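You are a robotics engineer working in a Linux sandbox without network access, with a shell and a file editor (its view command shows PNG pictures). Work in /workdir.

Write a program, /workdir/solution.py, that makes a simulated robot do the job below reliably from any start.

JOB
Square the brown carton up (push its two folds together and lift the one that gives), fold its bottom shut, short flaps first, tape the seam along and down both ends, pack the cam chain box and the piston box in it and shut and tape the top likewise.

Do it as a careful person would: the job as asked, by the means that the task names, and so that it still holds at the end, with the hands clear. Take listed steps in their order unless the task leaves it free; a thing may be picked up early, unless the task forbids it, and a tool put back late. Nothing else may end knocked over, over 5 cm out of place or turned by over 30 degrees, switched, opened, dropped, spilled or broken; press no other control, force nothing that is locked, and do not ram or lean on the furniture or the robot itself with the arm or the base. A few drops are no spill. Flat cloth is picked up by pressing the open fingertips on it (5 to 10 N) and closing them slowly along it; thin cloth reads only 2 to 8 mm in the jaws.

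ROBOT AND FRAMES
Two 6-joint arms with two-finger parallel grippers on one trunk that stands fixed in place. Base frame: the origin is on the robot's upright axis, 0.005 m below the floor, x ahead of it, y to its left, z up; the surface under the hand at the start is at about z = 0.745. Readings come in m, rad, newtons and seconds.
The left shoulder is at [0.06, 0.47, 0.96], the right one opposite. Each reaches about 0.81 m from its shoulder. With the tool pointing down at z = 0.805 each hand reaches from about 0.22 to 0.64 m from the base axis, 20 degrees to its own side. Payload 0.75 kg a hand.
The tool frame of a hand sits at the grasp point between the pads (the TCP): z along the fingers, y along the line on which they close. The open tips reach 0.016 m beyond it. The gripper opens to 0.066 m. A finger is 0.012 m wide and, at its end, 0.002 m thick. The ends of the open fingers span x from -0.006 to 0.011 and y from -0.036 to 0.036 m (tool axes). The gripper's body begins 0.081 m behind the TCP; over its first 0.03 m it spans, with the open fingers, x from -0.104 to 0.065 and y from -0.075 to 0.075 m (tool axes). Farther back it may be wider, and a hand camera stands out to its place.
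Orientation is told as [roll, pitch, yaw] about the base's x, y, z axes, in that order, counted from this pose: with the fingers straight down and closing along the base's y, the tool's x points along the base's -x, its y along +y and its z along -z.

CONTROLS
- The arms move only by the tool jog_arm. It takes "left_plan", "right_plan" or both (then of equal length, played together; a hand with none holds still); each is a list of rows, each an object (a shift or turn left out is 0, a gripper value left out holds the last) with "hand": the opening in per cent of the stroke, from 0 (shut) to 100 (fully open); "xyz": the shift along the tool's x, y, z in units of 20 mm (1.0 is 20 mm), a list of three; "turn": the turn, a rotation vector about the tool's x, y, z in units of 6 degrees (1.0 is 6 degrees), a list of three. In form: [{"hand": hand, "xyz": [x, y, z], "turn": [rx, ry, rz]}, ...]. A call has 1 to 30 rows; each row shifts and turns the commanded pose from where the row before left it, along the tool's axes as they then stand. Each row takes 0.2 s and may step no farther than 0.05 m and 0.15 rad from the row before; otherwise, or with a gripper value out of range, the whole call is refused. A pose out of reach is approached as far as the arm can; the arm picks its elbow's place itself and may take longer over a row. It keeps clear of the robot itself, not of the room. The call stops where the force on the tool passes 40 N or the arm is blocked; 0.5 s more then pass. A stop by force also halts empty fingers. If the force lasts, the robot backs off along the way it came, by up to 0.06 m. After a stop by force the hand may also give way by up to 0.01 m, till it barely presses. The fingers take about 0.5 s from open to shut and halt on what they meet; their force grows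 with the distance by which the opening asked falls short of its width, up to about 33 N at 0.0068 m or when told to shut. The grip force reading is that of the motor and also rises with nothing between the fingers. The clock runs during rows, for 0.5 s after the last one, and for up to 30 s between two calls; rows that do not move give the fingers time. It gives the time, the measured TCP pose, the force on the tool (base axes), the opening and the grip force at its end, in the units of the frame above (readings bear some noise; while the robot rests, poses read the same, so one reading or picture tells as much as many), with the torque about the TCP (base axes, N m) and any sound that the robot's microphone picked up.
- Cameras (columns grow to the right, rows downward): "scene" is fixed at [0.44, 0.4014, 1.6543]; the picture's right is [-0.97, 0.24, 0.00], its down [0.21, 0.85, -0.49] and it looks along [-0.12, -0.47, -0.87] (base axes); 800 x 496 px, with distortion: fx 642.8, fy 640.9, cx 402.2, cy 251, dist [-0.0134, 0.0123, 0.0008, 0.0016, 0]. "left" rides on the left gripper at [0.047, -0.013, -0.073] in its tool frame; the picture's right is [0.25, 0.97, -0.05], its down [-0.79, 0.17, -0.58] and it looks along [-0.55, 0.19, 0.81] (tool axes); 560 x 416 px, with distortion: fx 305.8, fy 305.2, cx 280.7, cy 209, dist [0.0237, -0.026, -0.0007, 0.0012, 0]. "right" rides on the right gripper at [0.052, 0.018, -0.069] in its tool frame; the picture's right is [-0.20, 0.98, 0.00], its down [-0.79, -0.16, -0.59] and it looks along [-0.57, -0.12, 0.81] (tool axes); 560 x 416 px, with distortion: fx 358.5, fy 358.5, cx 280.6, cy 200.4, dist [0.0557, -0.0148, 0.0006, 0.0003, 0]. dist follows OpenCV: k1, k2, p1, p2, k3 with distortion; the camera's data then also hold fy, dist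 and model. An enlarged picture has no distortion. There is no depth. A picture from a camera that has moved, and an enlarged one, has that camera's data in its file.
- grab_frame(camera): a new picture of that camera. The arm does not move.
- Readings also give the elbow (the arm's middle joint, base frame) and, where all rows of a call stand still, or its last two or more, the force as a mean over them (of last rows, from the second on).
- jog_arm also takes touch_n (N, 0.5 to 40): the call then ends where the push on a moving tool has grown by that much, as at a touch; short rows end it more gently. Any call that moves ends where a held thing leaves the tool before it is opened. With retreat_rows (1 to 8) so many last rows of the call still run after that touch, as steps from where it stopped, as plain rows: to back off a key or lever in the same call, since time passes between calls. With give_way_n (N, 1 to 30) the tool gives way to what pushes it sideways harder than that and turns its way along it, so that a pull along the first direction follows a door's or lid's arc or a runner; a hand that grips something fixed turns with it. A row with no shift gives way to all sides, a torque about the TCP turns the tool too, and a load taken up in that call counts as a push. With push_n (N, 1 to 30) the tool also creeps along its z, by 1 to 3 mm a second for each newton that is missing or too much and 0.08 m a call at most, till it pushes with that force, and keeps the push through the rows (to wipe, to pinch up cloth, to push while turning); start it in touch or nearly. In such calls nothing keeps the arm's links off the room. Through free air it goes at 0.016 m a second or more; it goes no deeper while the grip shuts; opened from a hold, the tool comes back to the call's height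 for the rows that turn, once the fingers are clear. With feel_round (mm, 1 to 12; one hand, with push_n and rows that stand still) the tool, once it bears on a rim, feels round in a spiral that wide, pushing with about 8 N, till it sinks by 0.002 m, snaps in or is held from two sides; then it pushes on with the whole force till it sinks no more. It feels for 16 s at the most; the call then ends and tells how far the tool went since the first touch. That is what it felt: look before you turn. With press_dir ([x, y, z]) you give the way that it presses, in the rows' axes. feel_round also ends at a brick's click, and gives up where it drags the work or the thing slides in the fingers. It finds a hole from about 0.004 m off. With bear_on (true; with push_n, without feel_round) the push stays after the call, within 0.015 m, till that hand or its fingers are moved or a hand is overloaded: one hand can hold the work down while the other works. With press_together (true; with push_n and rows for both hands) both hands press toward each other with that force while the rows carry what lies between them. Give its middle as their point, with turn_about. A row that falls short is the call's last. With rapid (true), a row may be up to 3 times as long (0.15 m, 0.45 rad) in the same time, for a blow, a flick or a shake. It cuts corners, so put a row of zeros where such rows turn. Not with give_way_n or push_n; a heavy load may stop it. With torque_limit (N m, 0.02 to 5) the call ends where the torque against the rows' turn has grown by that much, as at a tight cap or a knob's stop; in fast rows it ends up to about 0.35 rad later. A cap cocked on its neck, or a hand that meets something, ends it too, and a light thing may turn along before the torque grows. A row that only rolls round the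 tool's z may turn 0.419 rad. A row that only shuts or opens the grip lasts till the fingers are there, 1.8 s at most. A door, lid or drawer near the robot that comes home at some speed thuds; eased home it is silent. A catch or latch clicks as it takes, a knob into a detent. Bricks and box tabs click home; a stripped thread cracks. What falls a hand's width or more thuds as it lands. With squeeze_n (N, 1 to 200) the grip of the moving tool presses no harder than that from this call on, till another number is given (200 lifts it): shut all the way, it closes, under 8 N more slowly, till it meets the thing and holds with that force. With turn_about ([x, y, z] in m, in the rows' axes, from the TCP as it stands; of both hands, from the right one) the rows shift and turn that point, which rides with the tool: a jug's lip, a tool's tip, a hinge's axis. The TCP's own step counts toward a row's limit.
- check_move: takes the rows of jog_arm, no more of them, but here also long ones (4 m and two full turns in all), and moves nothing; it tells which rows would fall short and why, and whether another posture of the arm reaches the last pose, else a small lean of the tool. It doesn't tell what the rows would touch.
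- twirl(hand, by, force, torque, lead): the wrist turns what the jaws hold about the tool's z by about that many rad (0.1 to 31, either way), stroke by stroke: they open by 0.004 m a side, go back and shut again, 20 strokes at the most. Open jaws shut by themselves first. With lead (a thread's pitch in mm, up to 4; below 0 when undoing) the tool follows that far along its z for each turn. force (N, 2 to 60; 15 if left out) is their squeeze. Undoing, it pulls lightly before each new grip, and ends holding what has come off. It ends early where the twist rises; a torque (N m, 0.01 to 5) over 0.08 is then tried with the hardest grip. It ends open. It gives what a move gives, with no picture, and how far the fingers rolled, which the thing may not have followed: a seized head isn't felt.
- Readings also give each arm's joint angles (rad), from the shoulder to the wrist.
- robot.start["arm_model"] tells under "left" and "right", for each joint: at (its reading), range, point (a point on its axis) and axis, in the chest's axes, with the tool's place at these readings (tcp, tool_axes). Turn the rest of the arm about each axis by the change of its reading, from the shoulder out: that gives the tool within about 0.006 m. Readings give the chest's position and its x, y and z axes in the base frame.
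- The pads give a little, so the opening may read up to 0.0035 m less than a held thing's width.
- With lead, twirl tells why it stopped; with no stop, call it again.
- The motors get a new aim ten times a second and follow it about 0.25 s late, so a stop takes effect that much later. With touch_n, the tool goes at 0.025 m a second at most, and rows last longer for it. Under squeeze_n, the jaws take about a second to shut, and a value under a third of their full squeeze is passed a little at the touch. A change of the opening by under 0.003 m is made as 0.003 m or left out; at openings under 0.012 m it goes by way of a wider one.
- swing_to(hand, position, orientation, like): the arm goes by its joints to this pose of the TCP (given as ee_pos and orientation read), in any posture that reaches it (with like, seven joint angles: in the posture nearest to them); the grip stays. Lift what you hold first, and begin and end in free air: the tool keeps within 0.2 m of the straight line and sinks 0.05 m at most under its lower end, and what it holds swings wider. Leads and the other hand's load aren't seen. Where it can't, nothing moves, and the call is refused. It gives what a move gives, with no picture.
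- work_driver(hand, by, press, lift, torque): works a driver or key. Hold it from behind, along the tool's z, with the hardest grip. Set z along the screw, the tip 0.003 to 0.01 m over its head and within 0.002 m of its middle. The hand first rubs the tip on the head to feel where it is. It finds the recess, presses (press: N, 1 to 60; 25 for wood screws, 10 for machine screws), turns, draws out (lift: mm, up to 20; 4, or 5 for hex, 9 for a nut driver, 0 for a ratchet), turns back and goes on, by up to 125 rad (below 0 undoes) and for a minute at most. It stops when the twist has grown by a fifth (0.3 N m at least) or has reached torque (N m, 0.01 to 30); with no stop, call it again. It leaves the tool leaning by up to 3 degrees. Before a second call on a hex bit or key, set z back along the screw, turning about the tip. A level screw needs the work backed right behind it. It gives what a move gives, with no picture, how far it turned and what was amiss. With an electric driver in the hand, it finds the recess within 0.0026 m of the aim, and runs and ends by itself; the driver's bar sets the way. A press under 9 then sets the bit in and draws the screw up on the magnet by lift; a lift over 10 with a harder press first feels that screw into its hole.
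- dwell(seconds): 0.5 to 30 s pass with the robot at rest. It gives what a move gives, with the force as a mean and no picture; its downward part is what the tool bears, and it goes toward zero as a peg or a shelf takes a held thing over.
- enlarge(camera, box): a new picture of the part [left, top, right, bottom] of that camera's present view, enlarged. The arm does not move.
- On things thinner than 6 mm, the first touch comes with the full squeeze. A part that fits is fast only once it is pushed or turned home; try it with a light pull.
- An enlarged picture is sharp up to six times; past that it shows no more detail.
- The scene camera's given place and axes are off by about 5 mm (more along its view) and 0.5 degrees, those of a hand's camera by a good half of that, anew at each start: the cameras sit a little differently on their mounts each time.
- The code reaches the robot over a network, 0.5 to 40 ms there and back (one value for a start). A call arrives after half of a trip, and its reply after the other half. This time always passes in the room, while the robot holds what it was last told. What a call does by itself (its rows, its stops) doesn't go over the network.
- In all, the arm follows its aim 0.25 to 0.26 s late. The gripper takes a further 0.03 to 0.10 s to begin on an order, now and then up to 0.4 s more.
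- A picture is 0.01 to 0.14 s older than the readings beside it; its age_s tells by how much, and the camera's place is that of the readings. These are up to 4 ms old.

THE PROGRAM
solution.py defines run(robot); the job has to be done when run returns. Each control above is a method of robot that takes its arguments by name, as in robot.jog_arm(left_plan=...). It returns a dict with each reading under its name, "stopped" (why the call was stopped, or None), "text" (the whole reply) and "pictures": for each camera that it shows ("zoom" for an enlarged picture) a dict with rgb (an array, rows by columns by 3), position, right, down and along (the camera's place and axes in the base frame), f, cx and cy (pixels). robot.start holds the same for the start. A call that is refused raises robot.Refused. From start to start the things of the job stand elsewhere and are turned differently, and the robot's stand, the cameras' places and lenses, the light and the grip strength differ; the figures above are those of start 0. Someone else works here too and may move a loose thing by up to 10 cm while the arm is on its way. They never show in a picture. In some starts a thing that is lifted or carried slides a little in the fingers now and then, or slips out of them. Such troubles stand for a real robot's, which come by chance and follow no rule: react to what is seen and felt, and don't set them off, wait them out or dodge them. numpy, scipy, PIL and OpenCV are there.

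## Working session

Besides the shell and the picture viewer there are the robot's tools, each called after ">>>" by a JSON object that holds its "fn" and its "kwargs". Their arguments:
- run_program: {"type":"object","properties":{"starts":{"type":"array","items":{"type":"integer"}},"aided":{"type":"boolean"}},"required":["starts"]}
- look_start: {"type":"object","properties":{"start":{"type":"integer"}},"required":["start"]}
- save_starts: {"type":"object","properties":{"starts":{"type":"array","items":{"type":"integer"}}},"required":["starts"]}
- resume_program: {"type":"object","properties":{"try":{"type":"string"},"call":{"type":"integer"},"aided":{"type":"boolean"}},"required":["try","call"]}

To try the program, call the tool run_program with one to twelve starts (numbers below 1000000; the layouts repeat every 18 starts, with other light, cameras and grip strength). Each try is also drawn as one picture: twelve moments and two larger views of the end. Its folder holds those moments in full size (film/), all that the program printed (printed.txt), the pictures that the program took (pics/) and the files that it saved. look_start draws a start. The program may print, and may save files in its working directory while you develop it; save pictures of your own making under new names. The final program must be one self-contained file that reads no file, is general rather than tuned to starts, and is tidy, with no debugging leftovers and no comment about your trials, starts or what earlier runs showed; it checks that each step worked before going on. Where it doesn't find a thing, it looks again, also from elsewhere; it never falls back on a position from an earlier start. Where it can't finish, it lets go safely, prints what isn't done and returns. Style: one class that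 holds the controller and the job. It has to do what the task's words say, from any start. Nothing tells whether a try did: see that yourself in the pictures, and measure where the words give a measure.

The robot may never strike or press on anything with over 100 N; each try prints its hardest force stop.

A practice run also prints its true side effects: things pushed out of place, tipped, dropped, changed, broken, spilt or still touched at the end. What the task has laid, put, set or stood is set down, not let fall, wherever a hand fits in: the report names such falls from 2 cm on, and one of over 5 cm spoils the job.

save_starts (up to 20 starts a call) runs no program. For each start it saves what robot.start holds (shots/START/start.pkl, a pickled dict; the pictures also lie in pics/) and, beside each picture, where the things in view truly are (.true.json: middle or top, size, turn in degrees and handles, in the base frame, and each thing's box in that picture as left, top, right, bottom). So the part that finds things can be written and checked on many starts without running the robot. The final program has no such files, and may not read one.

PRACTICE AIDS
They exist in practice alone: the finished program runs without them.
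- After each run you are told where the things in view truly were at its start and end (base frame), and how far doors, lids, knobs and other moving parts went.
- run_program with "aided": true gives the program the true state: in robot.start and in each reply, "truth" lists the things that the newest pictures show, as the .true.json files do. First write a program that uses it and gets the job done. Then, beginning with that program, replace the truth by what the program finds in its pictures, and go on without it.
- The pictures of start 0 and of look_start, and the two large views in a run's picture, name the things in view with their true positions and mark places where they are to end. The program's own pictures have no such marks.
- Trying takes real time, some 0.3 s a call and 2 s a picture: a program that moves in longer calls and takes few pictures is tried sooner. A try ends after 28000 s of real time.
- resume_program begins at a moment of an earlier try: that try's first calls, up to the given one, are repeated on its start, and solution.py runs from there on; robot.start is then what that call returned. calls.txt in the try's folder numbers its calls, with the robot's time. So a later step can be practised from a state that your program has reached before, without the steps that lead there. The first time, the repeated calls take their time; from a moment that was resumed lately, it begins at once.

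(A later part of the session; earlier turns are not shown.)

```bash
cd /workdir && ls && wc -l parts/*
```

```text
__pycache__
bak
brief.py
build.sh
ctl.py
design.py
dev.py
dry.py
ed.py
feas.py
final.py
fit.py
full.py
gauge.py
gauge2.py
gauge3.py
idf.py
idf2.py
job.py
kin.py
last.py
last.sh
launcher.py
lib.py
mont.py
parts
pics
runs
sfm.py
shots
sm.sh
solution.py
start0
t_box.py
t_box2.py
t_cal.py
t_depth.py
t_find.py
t_force.py
t_geo.py
t_gres.py
t_grip.py
t_grip0.py
t_map.py
t_packed.py
t_park.py
t_scene.py
t_seq.py
t_survey.py
t_sw.py
t_tape.py
t_zone.py
tab.py
view
vw.py
   242 parts/00_head.py
   274 parts/05_pictures.py
   272 parts/10_motion.py
   121 parts/15_cameras.py
   303 parts/20_vision.py
   621 parts/30_job.py
  1833 total
```

```bash
cd /workdir && cat parts/20_vision.py
```

```text
    # ------------------------------------------------------------------------------ finding things
    def among_others(self, name, shape):
        """A thing's shape together with the blocks that may hide it."""
        return shape[0], shape[1] + [self.blocks[other] for other in ("deck", "carton", "leaflet", *BOXES) if other in self.blocks and other != name]

    def match(self, name, views, model, seeds, spread, reach, step, count=2):
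        """Gives the values near the seeds with which the shape model(values) fits the views best, and how well."""

        def shape(values):
            return self.among_others(name, model(values))

        found = [refine(views, shape, values, spread) for values in sweep(views, shape, seeds, reach, step, count)]
        fits = [agreement(views, shape(values)) for values in found]
        return (found[np.argmax(fits)], max(fits)) if found else (None, 0)

    def carton_pose(self, middle, yaw, corner):
        if self.posture == "lying":
            return vec(*middle[:2], self.table + CARD + SHORT_WALL / 2 * np.sin(corner * DEG)), rot(Z * yaw) @ rot(X * 90 * DEG)
        return vec(*middle[:2], self.table + MIDDLE_HEIGHT[self.posture]), rot(Z * yaw)

    def carton_model(self, values):
        """The carton's shape from x, y, its heading, the angle between its walls and those of its upper flaps."""
        return placed(carton_shape(values[3], (values[4:], self.folds[1])), self.carton_pose(values, *values[2:4]))

    def carton_state(self):
        return self.posture, self.corner, self.folds.copy()

    def carton_values(self):
        return vec(*self.middle[:2], heading(self.u), self.corner, *self.folds[0])

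    def place_carton(self, middle, u, posture=None):
        """Notes where the carton is and how much room it takes."""
        self.u, self.v, self.posture = u, np.cross(Z, u), posture or self.posture
        self.middle, axes = self.carton_pose(middle, heading(u), self.corner)[0], rot(Z * heading(u))
        points = self.carton_model(self.carton_values())[0].reshape(-1, 3) @ axes
        self.blocks["carton"] = axes @ (points.max(0) + points.min(0)) / 2, axes, np.ptp(points, axis=0) / 2

    def spot_carton(self, views, wide=False):
        """Looks for the carton round where it should be, or all over the table. Gives its values and how well they fit."""
        flat, shut = self.corner < 5, self.folds[:, 0] > 85
        seeds = [self.carton_values() + vec(0, 0, turn * DEG, shear, 0, 0, 0, 0) for turn in (range(-84, 85, 7) if wide else (-7, 0, 7))
                 for shear in ((0,) if flat or shut.any() else (-12, 0, 12))]
        spread = vec(0.006, 0.006, 0.04, 3 * (not flat), *vec(4, 6, 4, 6) * (not flat and not shut[0]))
        return self.match("carton", views, self.carton_model, seeds, spread, *((0.225, 0.015, 4) if wide else (0.11, 0.01, 3)))

    def note_carton(self, views, wide=False):
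        """Notes where the views show the carton, and in which of its possible states. Gives how well that fits."""
        expected, others, results = self.carton_state(), self.doubts, []
        if self.folds[0, ::2].max() > 30 and self.posture not in self.taped:  # long flaps spring back
            others = [(*expected[:2], np.array([(fold, self.folds[0, 1], fold, self.folds[0, 3]), self.folds[1]])) for fold in (15, 50, 70, 90)]
        for self.posture, self.corner, self.folds in (expected, *others):
            results.append((*self.spot_carton(views, wide), self.posture, self.folds[1]))
        values, fit, posture, far_folds = max(results, key=lambda result: result[1])
        self.posture, self.corner, self.folds = expected
        if fit > FOUND:
            self.corner, self.folds, self.doubts = values[3], np.array([values[4:], far_folds]), []
            self.place_carton(values, rot(Z * values[2]) @ X, posture)
        return fit

    def candidates(self, name, views, colour, height, wide):
        """Where a thing of this colour may be: round where it should be, or anywhere."""
        spots = colour_spots(views, colour, self.table + height)
        return spots[:14] if wide else spots[norm(level(spots - self.blocks[name][0])) < 0.16][:5]

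    def note_gun(self, views, wide=False):
        def pose(values):  # of the gun, from the place of its roll and its heading
            rotation = rot(Z * values[2])
            return vec(*values[:2], self.table + GUN_HALF[2]) - rotation @ ROLL, rotation

        seeds = [vec(x, y, yaw * DEG) for x, y, _ in self.candidates("gun", views, "red", 0.05, wide) for yaw in range(0, 360, 10)]
        if "gun" in self.blocks:
            roll, rotation = composed(self.blocks["gun"], (ROLL, np.eye(3)))
            seeds.append(vec(*roll[:2], heading(rotation[:, 0])))
        values, fit = self.match("gun", views, lambda values: placed(gun_shape(), pose(values)), seeds, (0.005, 0.005, 0.06), 0.024, 0.008, 8)
        if fit > FOUND:
            self.blocks["gun"] = *pose(values), GUN_HALF
        return fit

    def note_box(self, name, views, wide=False):
        size, colour = BOXES[name]

        def block(values):  # from x, y, the heading, which of its sizes is the height, and its scale
            upright = round(values[3])
            half = vec(*np.delete(size, upright), size[upright]) * values[4] / 2
            return vec(*values[:2], self.table + half[2]), rot(Z * values[2]), half

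        def model(values):
            middle, rotation, half = block(values)
            return placed((CUBE * half, [(*ORIGIN, half)]), (middle, rotation))

        spots = [spot for spot in self.candidates(name, views, colour, size[2], wide) if distance([spot], self.blocks["gun"]) > 0.005]
        groups = [[vec(x, y, yaw * DEG, upright, 1) for yaw in range(0, 180, 12)] for x, y, _ in spots for upright in range(3)]
        if name in self.blocks:
            middle, rotation, half = self.blocks[name]
            groups.append([vec(*middle[:2], heading(rotation[:, 0]), (half > half[2]).sum(), 1)])
        found = [self.match(name, views, model, seeds, (0.003, 0.003, 0.08, 0, 0.015), 0.05, 0.005, 3) for seeds in groups]
        # So plain a shape fits clutter fairly well, and the higher it stands the less likely it is.
        values, fit = max(((values, fit - 0.1 - 2 * (size[round(values[3])] - size[2])) for values, fit in found),
                          key=lambda result: result[1], default=(None, 0))
        if fit > FOUND:
            self.blocks[name] = block(values)
        return fit

    def note_leaflet(self, views, points):
        """Finds the face of the leaflet that stands behind the carton, starting from the points seen on it."""
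        high = points[(points[:, 2] > self.table + 0.1) & (abs(points[:, 1]) < 0.6)]

        def pose(values):
            rotation = rot(Z * values[2]) @ rot(Y * LEAFLET_LEAN * DEG)
            return vec(*values[:2], self.table + 0.005 + LEAFLET_HALF[2] * rotation[2, 2]), rotation

        seeds = [vec(*np.median(high, 0)[:2], yaw * DEG) for yaw in range(-48, 49, 6)]
        values, fit = self.match("leaflet", views, lambda values: placed(box_shape(LEAFLET_HALF), pose(values)), seeds,
                                 (0.008, 0.008, 0.04), 0.09, 0.015)
        if fit > FOUND:
            self.blocks["leaflet"] = *composed(pose(values), (0.019 * X, np.eye(3))), LEAFLET_HALF + 0.019 * X
            del self.blocks["background"]

    def level_table(self, views):
        """Measures the table's height and slope from the flat carton, and tilts the base frame till it is level."""
        pose, shape = self.carton_pose(self.middle, heading(self.u), self.corner), carton_shape(self.corner, self.folds)
        change = np.zeros(6)
        for spread in (0.01, 0.003):
            change = refine(views, lambda change: placed(shape, nudged(pose, change)), change, np.repeat((spread, 2 * spread), 3))
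        middle, rotation = nudged(pose, change)
        tilt = rot(np.cross(rotation[:, 1], Z))
        levelling = middle - tilt @ middle, tilt
        self.base = {hand: composed(levelling, self.base[hand]) for hand in HANDS}
        self.mount["scene"] = composed(levelling, self.mount["scene"])
        for view in views:
            view.eye, view.axes = composed(levelling, (view.eye, view.axes))
        self.table += middle[2] - pose[0][2]
        self.place_carton(middle, unit(level(rotation[:, 0])))

    def align_scene(self, view):
        """Corrects the scene camera's pose so that it shows the things where the hands' cameras do."""
        shape = joined(*map(self.shape_of, ("carton", "gun", *BOXES)), (CUBE[:0], [DECK]))
        if "leaflet" in self.blocks:
            shape = joined(shape, placed(box_shape(LEAFLET_HALF, -0.019 * X), self.blocks["leaflet"]))
        shape, middle = placed(shape, (-self.middle, np.eye(3))), (self.middle, np.eye(3))
        change = refine([view], lambda change: placed(shape, nudged(middle, change)), np.zeros(6), np.repeat((0.005, 0.008), 3))
        seen, turn = nudged(middle, change)
        self.mount["scene"] = composed((self.middle - turn.T @ seen, turn.T), self.mount["scene"])

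    def note(self, name, views, wide=False):
        """Notes where the views show a thing, and tells whether they do."""
        if name == "carton":
            return self.note_carton(views, wide) > FOUND
        return (self.note_gun(views, wide) if name == "gun" else self.note_box(name, views, wide)) > FOUND

    def views_of(self, name):
        """Views of the place where a thing should be."""
        middle, axes, half = self.blocks[name]
        if name == "carton":
            eyes = [(hand, middle - 0.25 * SIDE[hand] * self.u - 0.07 * self.v + 0.32 * Z) for hand in HANDS]
        else:
            hand = "right" if name == "gun" else "left"
            above = middle + 0.08 * unit(level(SHOULDER[hand] - middle)) + (0.22 + 0.7 * half[0]) * Z
            eyes = [(hand, above + 0.1 * np.sign(axes[:, 1] @ (SHOULDER[hand] - middle)) * axes[:, 1]), (hand, above)]
        return [view for hand, eye in eyes for view in self.look(hand, eye, middle)] + [self.snap("scene")]

    def find(self, name, hands=HANDS):
        """Looks for a thing where it should be; failing that, round that place and then all over the table."""
        for again in (False, True, True):
            views = self.views_of(name)
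            if len(views) > 1 and self.note(name, views):
                return views
            for hand in hands * again:
                self.rest(hand)
            for hand in hands * again:
                views += self.overview(hand)
                self.rest(hand)
            self.note(name, views, wide=True)
        raise RuntimeError(f"the {name} is not to be seen")

    def shape_of(self, name):
        if name == "carton":
            return self.carton_model(self.carton_values())
        return placed(gun_shape() if name == "gun" else box_shape(self.blocks[name][2]), self.blocks[name])

    def has_moved(self, name, views):
        shape = self.among_others(name, self.shape_of(name))

        def model(shift):
            return placed(shape, (vec(*shift, 0), np.eye(3)))

        here = agreement(views, model(refine(views, model, np.zeros(2), (0.001, 0.001))))
        shift, fit = self.match(name, views, model, [np.zeros(2)], (0.003, 0.003), 0.11, 0.005)
        return here < 0.6 * FOUND and exposure(views, shape) > 200 or norm(shift) > 0.008 and fit > max(here + 0.1, FOUND)

    def confirm(self, name, hands):
        """Makes sure, with the hands about to touch it, that a thing is still where it was."""
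        if self.has_moved(name, [self.snap(camera) for camera in (*hands, "scene")]):
            raise RuntimeError(f"the {name} is no longer where it was")

    def note_grip(self, views):
        """Notes how the views show the gun to lie in the jaws, and gives how well that fits."""
        tool, grip = self.pose("right"), composed(self.gun_in_hand, (GUN_GRIP, np.eye(3)))

        def in_hand(change):
            return composed(nudged(grip, change), (-GUN_GRIP, np.eye(3)))

        def shape(change):
            return self.among_others("gun", placed(gun_shape(), composed(tool, in_hand(change))))

        best, best_fit, enough = None, 0, 0.8
        if exposure(views[1:], shape(np.zeros(6))) < 650:  # the hand's own camera can hardly tell a small swerve
            best = refine(views, shape, np.zeros(6), (0.002, 0.001, 0.002, 0.03, 0.012, 0.04))
            best_fit, enough = agreement(views, shape(best)), 0.65
        spread = vec(0.004, 0.002, 0.003, 0.06, 0.06, 0.06)
        for swerve, pry in sorted(itertools.product((0, -10, 10, -20, 20), (0, -10, 10)), key=norm):
            if best_fit > enough:
                break
            change = refine(views, shape, vec(0, 0, 0, 0, swerve * DEG, pry * DEG), spread)
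            change = refine(views, shape, change, spread / 2)
            fit = agreement(views, shape(change))
            if fit > best_fit + 0.02:
                best, best_fit = change, fit
        if best_fit > FOUND:
            self.gun_in_hand = in_hand(best)
        return best_fit

    def find_grip(self):
        """Looks at the gun in the hand, where it may turn and slide."""
        if self.opening("right") < 0.01:
            raise RuntimeError("the gun has slipped out of the hand")
        own = self.snap("right")  # sees the handle from close by, and right between the fingers
        own.near, own.clear = 0.15, cv2.erode(own.filled // 255, np.ones((7, 7)), borderValue=0)
        self.note_grip([own, self.snap("left"), self.close_up(composed(self.pose("right"), self.gun_in_hand)[0], 0.19)])

    def tape_shows(self, views):
        """For places along the seam and down both ends: how much more orange or shiny than the card beside them they are."""
        places = [(along, 0) for along in np.linspace(-0.11, 0.11, 12)] + [(end, down) for end in (-HALF_LENGTH, HALF_LENGTH) for down in (0.012, 0.031)]
        contrasts = []
        for along, down in places:
            out = np.sign(along) * self.u if down else Z
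            points = self.middle + along * self.u + (HALF_HEIGHT - down) * Z + np.outer((-0.006, 0.006, -0.045, 0.045), self.v)
            seen = []
            for view in views:
                pixels = project(view, points)[0]
                if unit(view.eye - points[0]) @ out > 0.25 and lookup(view.clear, pixels).all():
                    colours = np.log(lookup(cv2.blur(view.rgb, (3, 3)), pixels) + 12.0)
                    red, _, blue = (colours[:2] - colours[2:].mean(0)).T
                    seen.append((red + abs(blue)).min())
            contrasts.append(max(seen, default=np.nan))
        return vec(*contrasts)

    def map_table(self, views):
        """Notes the points to the left of the carton at which the views show anything but bare table."""
        grid = np.stack(np.meshgrid(np.arange(0.15, 0.75, 0.01), np.arange(0, 0.75, 0.01), [self.table], indexing="ij"), -1)[:, :, 0]
        loose = [(middle, axes, half + 0.015) for middle, axes, half in (self.blocks[name] for name in ("carton", *BOXES))]
        bare = seen = 0
        for view in views:
            pixels = project(view, grid)[0]
            covered, clear = hidden(view.eye, grid.reshape(-1, 3), loose).reshape(grid.shape[:2]), lookup(view.clear, pixels) > 0
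            colour = np.log(lookup(cv2.blur(view.rgb, (5, 5)), pixels) + 12.0) @ np.array([[1, 0, 0], [-1, 1, 0.4], [0, -1, 0]])
            sample = colour[clear & ~covered & (norm(level(grid) - vec(0.45, 0.15, 0)) < 0.15)]
            if len(sample) > 100:
                bare, seen = bare + (clear & (covered | (norm(colour - np.median(sample, 0)) < 0.17))), seen + clear
        self.taken = grid[cv2.medianBlur(np.uint8(bare <= 0.4 * seen), 3) > 0]

    def survey(self):
        """Looks over the table in many postures, keeping well above all on it. Calibrates and finds the things."""
        self.blocks = {"deck": DECK, "table": (vec(0.6, 0, 0.75), np.eye(3), vec(0.5, 1.2, 0.1)),
                       "background": (vec(0.82, -0.2, 0.85), np.eye(3), vec(0.29, 0.45, 0.18))}
        above, aslant, scenes = [], [], [self.snap("scene")]
        self.anchor()
        self.rest("right")
        for hand in HANDS:
            above += self.overview(hand)
            for *eye, roll, wrist in SURVEY[hand]:
                aslant += self.look(hand, vec(*eye), vec(0.66, -0.15, 0.84), (roll - 15, roll, roll + 15), wrist)
            scenes.append(self.snap("scene"))
            self.rest(hand)
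        scenes.append(self.snap("scene"))
        bench = np.array(list(itertools.product(np.linspace(0.35, 0.8, 10), np.linspace(-0.5, 0.3, 17), [0.8])))
        above.append(max(scenes, key=lambda view: lookup(view.clear, project(view, bench)[0]).sum()))
        self.take_stock(above, aslant)
        self.anchor()

    def take_stock(self, above, aslant):
        points = self.calibrate(above + aslant)
        self.table = 0.74
        self.place_carton(vec(0.42, -0.22, 0), -Y, "lying")
        rough = self.spot_carton(above, wide=True)[0]
        self.place_carton(rough, rot(Z * rough[2]) @ X)
        self.level_table(above + aslant)
        for name in ("carton", "gun", *BOXES):
            if not self.note(name, above, wide=name != "carton"):
                raise RuntimeError(f"the {name} is not to be seen")
        self.note_leaflet(aslant, points)
        self.map_table(above)
        self.align_scene(above[-1])
        self.blocks["table"] = vec(0.6, 0, self.table - 0.05), np.eye(3), vec(0.5, 1.2, 0.05)
        self.blocks["left clutter"] = vec(0.7, 0.8, self.table), np.eye(3), vec(0.4, 0.4, 0.1)
        self.blocks["right clutter"] = vec(0.7, -1.05, self.table), np.eye(3), vec(0.4, 0.4, 0.08)
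        self.gun_home = self.blocks["gun"]
        for share in np.linspace(1, 0, 12):  # the carton is kept as far from the deck as the leaflet allows
            self.bench_x = np.interp(share, (0, 1), BENCH_X)
            outermost = (1 - share) * OUTERMOST[0] + share * OUTERMOST[1]
            points = np.vstack(np.linspace(0.5 * outermost, outermost, 8)) + vec(self.bench_x, 0, self.table)
            if distance(points, self.blocks.get("leaflet") or self.blocks["background"]) > 0.02:
                break
```

```bash
cd /workdir && sed -n 1,330p parts/30_job.py
```

```text
    # ------------------------------------------------------------------------------ the boxes
    def box_grasp(self, block, leans):
        """The left hand's way down to a box, leaning along it by one of these angles, or None."""
        middle, rotation, half = block
        tcp = level(middle) + (self.table + half[2] + 0.009) * Z
        outward = rotation[:, 0] * np.sign(rotation[:, 0] @ (tcp - SHOULDER["left"]))
        rotations = [frame(toward(-Z, along, lean), -along) for lean in leans for along in (outward, -outward)]
        return self.best_way("left", [[(tcp - 0.09 * rotation[:, 2], rotation), (tcp, rotation)] for rotation in rotations])

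    def is_at_hand(self, block):
        return norm(level(block[0] - SHOULDER["left"])) < 0.6 and self.box_grasp(block, (18,)) is not None

    def pick_box(self, name, leans):
        self.find(name)
        way = self.box_grasp(self.blocks[name], leans)
        if way is None:
            raise RuntimeError(f"the {name} is out of reach")
        self.travel("left", way, grip=100)
        half = self.blocks[name][2]
        self.move_to("left", shifted(way[1], (half[2] + 0.014) * way[1][1][:, 2] / way[1][1][2, 2]))
        self.confirm(name, ["left"])
        self.ease_down("left", way[1])
        self.grip("left", 0, squeeze=10)
        if abs(self.opening("left") - 2 * half[1]) > 0.008:
            self.grip("left", 100)
            raise RuntimeError(f"the fingers missed the {name}")
        self.carried["left"] = name, self.blocks.pop(name), way
        self.held["left"] = np.array([[x, 0, 0.009, norm(half[1:])] for x in (-0.03, 0, 0.03)])
        self.move_to("left", way[0])
        return half

    def release(self, hand, block=None):
        """Opens the fingers; what they held is now at this block, or else about where it was taken."""
        name, origin, _ = self.carried.pop(hand)
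        self.blocks[name], self.held[hand], self.load[hand] = block or origin, np.zeros((0, 4)), (0, np.zeros(3))
        self.grip(hand, 100)

    def work_room(self):
        """The blocks that the flat carton passes through, and those that the left hand needs beside the carton."""
        middle, rotation, half = self.blocks["carton"]
        place = self.open_place() + self.table * Z
        passage = [(*pose, half + vec(0.012, 0.012, 0.1)) for pose in between((middle, rotation), (place, rot(-Z * 90 * DEG)), 5)]
        return passage + [(place + (0.5 + low) * Z, np.eye(3), vec(ahead, aside, 0.5)) for ahead, aside, low in
                          ((0.155, 0.225, 0), (0.06, 0.37, 0), (0.075, 0.48, 0.042), (0.16, 0.38, 0.058))]

    def is_aside(self, block):
        """Whether a box is out of the way and within easy reach."""
        return all(distance(outline(block), room) > 0 for room in self.work_room()) and self.is_at_hand(block)

    def parkings(self, name, *others):
        """The best blocks for a box that is set aside, clear of these other things; the roomiest first."""
        here, _, half = self.blocks[name]
        near = [outline(self.blocks[other]) for other in ("carton", "leaflet", *others) if other in self.blocks]
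        points, options = level(np.vstack([self.taken, *near])) + self.table * Z, []
        for x, y, turn in itertools.product(np.arange(0.34, 0.63, 0.015), np.arange(0.09, 0.6, 0.015), (-50, -25, 0, 25, 50)):
            middle = vec(x, y, here[2])
            pose = middle, rot(Z * (heading(middle - SHOULDER["left"]) + turn * DEG))
            room = distance(points, (*pose, half + FINGER_ROOM))
            if room > 0.008:
                options.append((min(room, 0.035) - 0.02 * norm(middle - here), pose))
        blocks = ((*pose, half) for _, pose in sorted(options, key=lambda option: -option[0])
                  if all(self.is_aside((*shifted(pose, 0.008 * error), half)) for error in (X, -X, Y, -Y)))
        return list(itertools.islice(blocks, 80))

    def parking(self, name):
        """The best block for a box that is set aside, if possible one that leaves another for the other box."""
        other = next(box for box in BOXES if box != name)
        mine = self.parkings(name, other)
        if not mine:
            raise RuntimeError(f"there is no room for the {name}")
        theirs = self.parkings(other) if other in self.blocks and not self.is_aside(self.blocks[other]) else []
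        ranks = sorted(itertools.product(range(len(mine)), range(len(theirs))), key=norm)
        return next((mine[i] for i, j in ranks if distance(outline(mine[i]), (*theirs[j][:2], theirs[j][2] + FINGER_ROOM)) > 0.015), mine[0])

    def park_box(self, name):
        middle, rotation, _ = self.parking(name)
        half = self.pick_box(name, (18, 30, 42))
        lean = np.arccos(-self.aim("left")[1][2, 2]) / DEG
        down = level(middle) + (self.table + half[2] + 0.009) * Z, frame(toward(-Z, rotation[:, 0], lean), -rotation[:, 0])
        self.travel("left", [shifted(down, 0.1 * Z), down])
        self.move_to("left", shifted(down, 0.07 * Z))
        self.ease_down("left", down)
        self.release("left", (down[0] - 0.009 * Z, rotation, half))
        self.move_by("left", 0.1 * Z)

    def is_over_carton(self, point):
        return (abs((point - self.middle) @ np.c_[self.u, self.v]) < (HALF_LENGTH, HALF_WIDTH)).all()

    def is_packed(self, name):
        """Whether a patch of the box's colour stands out from the carton's floor."""
        floor = np.array([level(self.middle) + along * self.u + across * self.v + (self.table + 0.035) * Z
                          for along in np.linspace(-0.11, 0.11, 45) for across in np.linspace(-0.075, 0.075, 31)])
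        for aside in (0, 0.04, -0.04):
            for view in self.look("left", self.middle - 0.1 * self.u + aside * self.v + 0.36 * Z, self.middle):
                pixels = project(view, floor)[0]
                clear = lookup(view.clear, pixels) > 0
                if clear.mean() > 0.6:
                    red, green, blue = np.log(lookup(cv2.blur(view.rgb, (3, 3)), pixels[clear]) + 6.0).T
                    hue, contrast = (blue - red, 0.85) if BOXES[name][1] == "blue" else (red - 2 * green + blue, 0.3)
                    return np.percentile(hue, 98) - np.median(hue) > contrast
        raise RuntimeError("the carton's floor is not to be seen")

    def lay_in(self, name, lean):
        """Lays a box along one side of the carton's floor, clear of where the short flaps swing.

        The gripper's body is nearly as wide as the carton, so it stays in the middle and the hand leans.
        """
        self.rest("right")
        self.look("right", self.middle + 0.3 * self.u - 0.15 * self.v + 0.32 * Z, self.middle)
        half = self.pick_box(name, (18,))
        rotation = rot(lean * DEG * self.u) @ frame(toward(-Z, self.u, 18), -self.u)
        height = 0.008 + (half[2] + 0.009) * np.cos(lean * DEG) + half[1] * abs(np.sin(lean * DEG))
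        down = level(self.middle) + 0.0955 * (rotation[:, 2] @ self.v) * self.v + (self.table + height) * Z, rotation
        way = [(down[0] + 0.21 * Z - 0.02 * self.u, rot(-22 * DEG * self.v) @ rotation), shifted(down, 0.06 * Z - 0.005 * self.u), down]
        self.travel("left", way)
        self.confirm("carton", ["right"])
        self.move_to("left", *way[1:], step=0.01)
        self.release("left")
        self.move_to("left", *way[1::-1], step=0.012)
        self.find("carton")

    def pack(self, name, lean):
        if not self.is_packed(name):
            self.lay_in(name, lean)
            if not self.is_packed(name):
                raise RuntimeError(f"the {name} is not in the carton")
        self.packed.add(name)
        del self.blocks[name]

    # ------------------------------------------------------------------------------ squaring up
    def open_place(self):
        """Where the flat carton is opened: both hands reach its folds there, and the gun is not in their way."""
        middle, rotation, half = self.gun_home
        return vec(self.bench_x, np.clip(middle[1] + abs(rotation[1]) @ half + 0.36, -0.075, -0.01), 0)

    def floor(self):
        """The middle of the wall that the lying carton rests on."""
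        return level(self.middle) - SHORT_WALL / 2 * np.cos(self.corner * DEG) * self.u + self.table * Z

    def drag_way(self, hand, press, shift, turn):
        """The hand's way that shifts and turns the flat carton by pressing on this point of it, or None."""
        points = [self.middle + shift * t + rot(Z * turn * t * t) @ press for t in np.linspace(0, 1, 7)]
        points = [points[0] + 0.06 * Z, *points, points[-1] + 0.06 * Z]
        outward = [rot(Z * aside * DEG) @ unit(level(points[0] - SHOULDER[hand])) for aside in (0, 30, -30)]
        return self.best_way(hand, [[tip_at(point, frame(toward(-Z, way, lean), -way)) for point in points] for lean in (15, 30, 45) for way in outward])

    def drag_flat(self):
        """Slides the flat carton under the fingertips to where both hands can reach its folds."""
        shift, turn = self.open_place() - level(self.middle), wrap(-90 * DEG - heading(self.u))
        presses = {"left": -0.18 * self.u - 0.04 * self.v, "right": 0.085 * self.u + 0.006 * Z}
        for press in presses.values():  # the hands keep off the deck
            press += np.clip(0.32 - self.middle[0] - press[0], 0, 0.12 - press @ self.v) * self.v
        ways = {hand: self.drag_way(hand, presses[hand], shift, turn) for hand in HANDS}
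        reach = 0.68 if norm(shift) > 0.05 else 0.72
        if not all(ways[hand] and norm(level(ways[hand][0][0] - SHOULDER[hand])) < reach for hand in HANDS):
            # The nearer hand first brings it within the other's reach.
            hand, shift, turn = "left" if self.middle[1] > 0 else "right", 0.6 * shift, 0
            ways = {hand: self.drag_way(hand, 0.003 * Z, shift, turn)}
        if not all(ways.values()):
            raise RuntimeError("the carton is out of reach")
        for hand, way in ways.items():
            self.travel(hand, way, grip=0)
        self.confirm("carton", HANDS)
        self.move({hand: [shifted(way[1], 0.008 * Z)] for hand, way in ways.items()}, step=0.008)
        self.press_down(ways, 0.003)
        for hand, way in ways.items():
            felt = (self.pose(hand)[0] - way[1][0]) * Z
            way[:-1] = [pressing(self.base[hand], shifted(pose, felt), -6 * Z) for pose in way[1:-1]]
        self.move(ways, step=0.008)
        self.place_carton(self.middle + shift, rot(Z * turn) @ self.u)
        self.find("carton")

    def open_folds(self):
        """Pushes the two folds together and lifts the right one along its arc till the walls stand upright."""
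        floor, u, v, start = self.floor(), self.u, self.v, self.corner
        rotation = {hand: frame(toward(-Z, SIDE[hand] * u, 45), -v) for hand in HANDS}
        raised = dict.fromkeys(HANDS, 0)  # by how much a hand must aim higher to meet its fold

        def at_fold(hand, push, angle=start, height=0):
            diagonal = LONG_WALL * u + SHORT_WALL * toward(u, Z, angle)
            point = push * u + 0.004 * Z if hand == "left" else diagonal - push * unit(diagonal) + 0.005 * Z
            return tip_at(floor - LONG_WALL / 2 * u + point + (height + raised[hand]) * Z, rotation[hand])

        for hand in HANDS:
            self.travel(hand, [at_fold(hand, -0.022, height=0.07), at_fold(hand, -0.022, 2), at_fold(hand, 0.01, 90)], grip=0)
        self.confirm("carton", HANDS)
        self.doubts = [("lying", corner, self.folds) for corner in (2, 25, 55, 90, 120)]
        self.move({hand: [at_fold(hand, -0.022)] for hand in HANDS}, step=0.008)
        if start < 5:  # the folds are only a few millimetres high, so each hand feels for the table first
            self.press_down(HANDS, 0.003)
            wanted = {hand: self.tip(hand)[2] + {"left": 0.003, "right": 0.009}[hand] for hand in HANDS}
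            raised = {hand: self.tip(hand)[2] - self.table - 0.0015 for hand in HANDS}
            for push in (-0.022, -0.016, -0.01, -0.005):
                self.move({hand: [at_fold(hand, push)] for hand in HANDS}, step=0.003)
                raised = {hand: raised[hand] + 0.6 * (wanted[hand] - self.tip(hand)[2]) for hand in HANDS}
        self.move({"left": [at_fold("left", 0.005)], "right": [at_fold("right", 0)]}, step=0.004)
        push = 0.006
        for angle in start + vec(0, 0, 1, 2, 3, 5, 8, 12, 18, 25, 32):  # pushes hard, but short of the arms' force stop
            self.move_to("right", at_fold("right", push, angle), step=0.004)
            if abs(norm(self.tip("right") - self.tip("left") - LONG_WALL * u) - SHORT_WALL + 0.002) > 0.011:
                self.move_to("right", *[at_fold("right", 0, back) for back in np.linspace(angle, start, 3)], step=0.005)
                self.move({hand: [at_fold(hand, -0.03)] for hand in HANDS}, step=0.005)
                raise RuntimeError("the folds do not give")
            spare = 28 - max(map(self.force, HANDS))
            push = min(push + np.clip(spare / 2000, -0.004, 0.005), np.interp(angle, (10, 30), (0.028, 0.015)))
        self.move_to("right", *[at_fold("right", 0.01, angle) for angle in np.linspace(start + 32, 90, 5)[1:]], step=0.008)
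        self.corner = 90
        self.place_carton(floor, u)

    def set_creases(self):
        """Leans the walls well past upright, so that they do not spring back flat."""
        floor, u, v = self.floor(), self.u, self.v

        def on_top(angle, press):
            return tip_at(floor - 0.06 * u + SHORT_WALL * toward(u, Z, angle) + (0.007 - press) * Z, frame(toward(-Z, u, 37), -v))

        self.move_by("left", 0.05 * Z - 0.04 * u)
        self.travel("left", [on_top(94, -0.04), on_top(94, 0), on_top(130, 0)])
        self.move_to("left", on_top(94, 0.005), step=0.008)
        self.move_by("right", -0.06 * self.aim("right")[1][:, 2], step=0.01)
        self.move_to("left", *[on_top(angle, 0.004) for angle in (105, 115, 123, 130)], step=0.008)
        self.dwell(3)
        self.move_to("left", *[on_top(angle, 0.003) for angle in (123, 115, 105, 92)], step=0.008)
        self.move_by("left", 0.05 * Z, step=0.008)
        self.corner = 97

    def square_up(self):
        self.open_folds()
        self.set_creases()
        self.find("carton")

    # ------------------------------------------------------------------------------ turning the carton
    def work_place(self):
        """Where the carton is shut, and its heading: askew, so that each hand has a side and an end to itself."""
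        return vec(self.bench_x, np.interp(self.bench_x, BENCH_X, (-0.088, -0.072)), 0), np.interp(self.bench_x, BENCH_X, (-50.5, -47)) * DEG

    def turn_place(self):
        return vec(self.bench_x + 0.015, 0, 0), -90 * DEG

    def is_at(self, place, yaw, slack):
        return norm(level(self.middle - place)) < slack and abs(wrap(heading(self.u) - yaw)) * HALF_LENGTH < slack

    def clamp_and_move(self, clamp, stations, force):
        """Takes the carton's ends between the open hands, which squares it, goes through the stations and lets go.

        clamp(hand, station) gives the pose in which the hand touches its end and the way that it presses.
        """
        ways = {}
        for hand in ("right", "left"):
            touches = [clamp(hand, station) for station in stations]
            (first, inward), (last, back) = touches[0], touches[-1]
            ways[hand] = [shifted(first, 0.03 * Z - 0.035 * inward), shifted(first, -0.02 * inward), first,
                          *[pressing(self.base[hand], pose, force * direction) for pose, direction in touches],
                          last, shifted(last, -0.012 * back), shifted(last, 0.045 * Z - 0.035 * back)]
            self.travel(hand, ways[hand], grip=100)
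        self.confirm("carton", HANDS)
        self.move({hand: way[1:4] for hand, way in ways.items()}, step=0.005)
        self.move({hand: way[4:-3] for hand, way in ways.items()}, step=0.008, turn=0.08)
        self.move({hand: way[-3:] for hand, way in ways.items()}, step=0.006)

    def shift_carton(self, place, yaw):
        """Slides the carton to this place and heading, with two opposite corners caught between the open fingers."""

        def clamp(hand, station):
            share, lift = station
            axes = rot(Z * (heading(self.u) + share * wrap(yaw - heading(self.u))))
            inward, aside = SIDE[hand] * axes[:, 0], SIDE[hand] * axes[:, 1]
            corner = self.middle + share * level(place - self.middle) - HALF_LENGTH * inward + HALF_WIDTH * aside
            rotation = frame(toward(toward(inward, aside, -25), -Z, 36), -Z)
            return tip_at(corner + 0.011 * inward - 0.028 * aside + (0.03 + lift) * Z, rotation), toward(inward, aside, -25)

        self.clamp_and_move(clamp, [(0, 0), *[(share, 0.006) for share in np.linspace(0, 1, 7)], (1, 0)], force=4)
        self.place_carton(place, rot(Z * yaw) @ X)
        self.find("carton")

    def quarter_turn(self, posture):
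        """Rolls the carton about its length between the open hands: what faced the robot comes to face up."""
        rolls = (0, 90) if posture == "lying" else (-90, 0)  # the hands are level when the carton stands
        held = {"bottom up": vec(0, 0, 0.008), "lying": vec(0, -0.008, -0.01), "top up": vec(0, -0.028, 0.008)}[posture]
        place, yaw = self.turn_place()
        end = place + (self.table + MIDDLE_HEIGHT[posture]) * Z

        def clamp(hand, station):
            share, lifted = station
            axes = rot(Z * (heading(self.u) + share * wrap(yaw - heading(self.u))))
            point = self.middle + share * (end - self.middle) + axes @ rot(-X * share * 90 * DEG) @ held
            point = level(point) + (self.table + 0.2) * Z if lifted else point
            inward, roll = SIDE[hand] * axes[:, 0], np.interp(share, (0, 1), rolls)
            return tip_at(point - inward * HALF_LENGTH, rot(-axes[:, 0] * roll * DEG) @ frame(toward(inward, -Z, 6), -Z)), inward

        turned = posture, 90, self.folds[::-1] if posture == "lying" else self.folds
        self.doubts = [self.carton_state(), turned]
        self.clamp_and_move(clamp, [(0, False), *[(share, True) for share in np.linspace(0, 1, 10)], (1, False)], force=8)
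        self.posture, self.corner, self.folds = self.doubts.pop()
        self.place_carton(end, rot(Z * yaw) @ X)
        self.find("carton")

    # ------------------------------------------------------------------------------ flaps
    def on_flap(self, inward, hinge, angle, radius, rotation):
        """The pose with the fingertips on the outside of a flap that is folded by this angle."""
        return tip_at(self.middle + hinge + radius * toward(Z, inward, angle) + 0.003 * toward(-inward, Z, angle), rotation)

    def on_lid(self, along, across, height, rotation):
        return tip_at(self.middle + along * self.u + across * self.v + (HALF_HEIGHT + height) * Z, rotation)

    def fold_short_flaps(self):
        """Folds both at once, so that the pushes cancel, and far past level, since card springs back."""

        def push(hand, angle, radius=0.05):
            inward = SIDE[hand] * self.u
            rotation = frame(toward(inward, -Z, np.interp(angle, (0, 150), (60, 78))), -self.u)
            return self.on_flap(inward, 0.047 * Z - 0.1215 * inward, angle, radius, rotation)

        ways = {hand: [push(hand, -30, 0.06)] + [push(hand, angle) for angle in np.linspace(0, 150, 12)] for hand in HANDS}
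        for hand in HANDS:
            self.travel(hand, ways[hand], grip=100)
        self.confirm("carton", HANDS)
        self.doubts = [self.carton_state(), (self.posture, self.corner, np.array([(0, 45, 0, 45), self.folds[1]]))]
        self.folds[0, 1::2] = 88
        self.move(ways, step=0.007)
        self.dwell(25)
        self.move({hand: way[-2:5:-1] + [shifted(way[6], 0.07 * Z), shifted(way[6], 0.1 * Z + 0.06 * level(SHOULDER[hand] - self.middle))]
                   for hand, way in ways.items()}, step=0.01)
        self.find("carton")

    def fold_long_flaps(self):
        """Folds both at once and leaves the left hand holding them down, a finger on each."""
        u, v = self.u, self.v
        rotation = {"left": frame(0.45 * u - 0.5 * v - 0.75 * Z, -Z), "right": frame(toward(v, -Z, 38), -Z)}
        along = {"left": -0.01, "right": 0.005}
```

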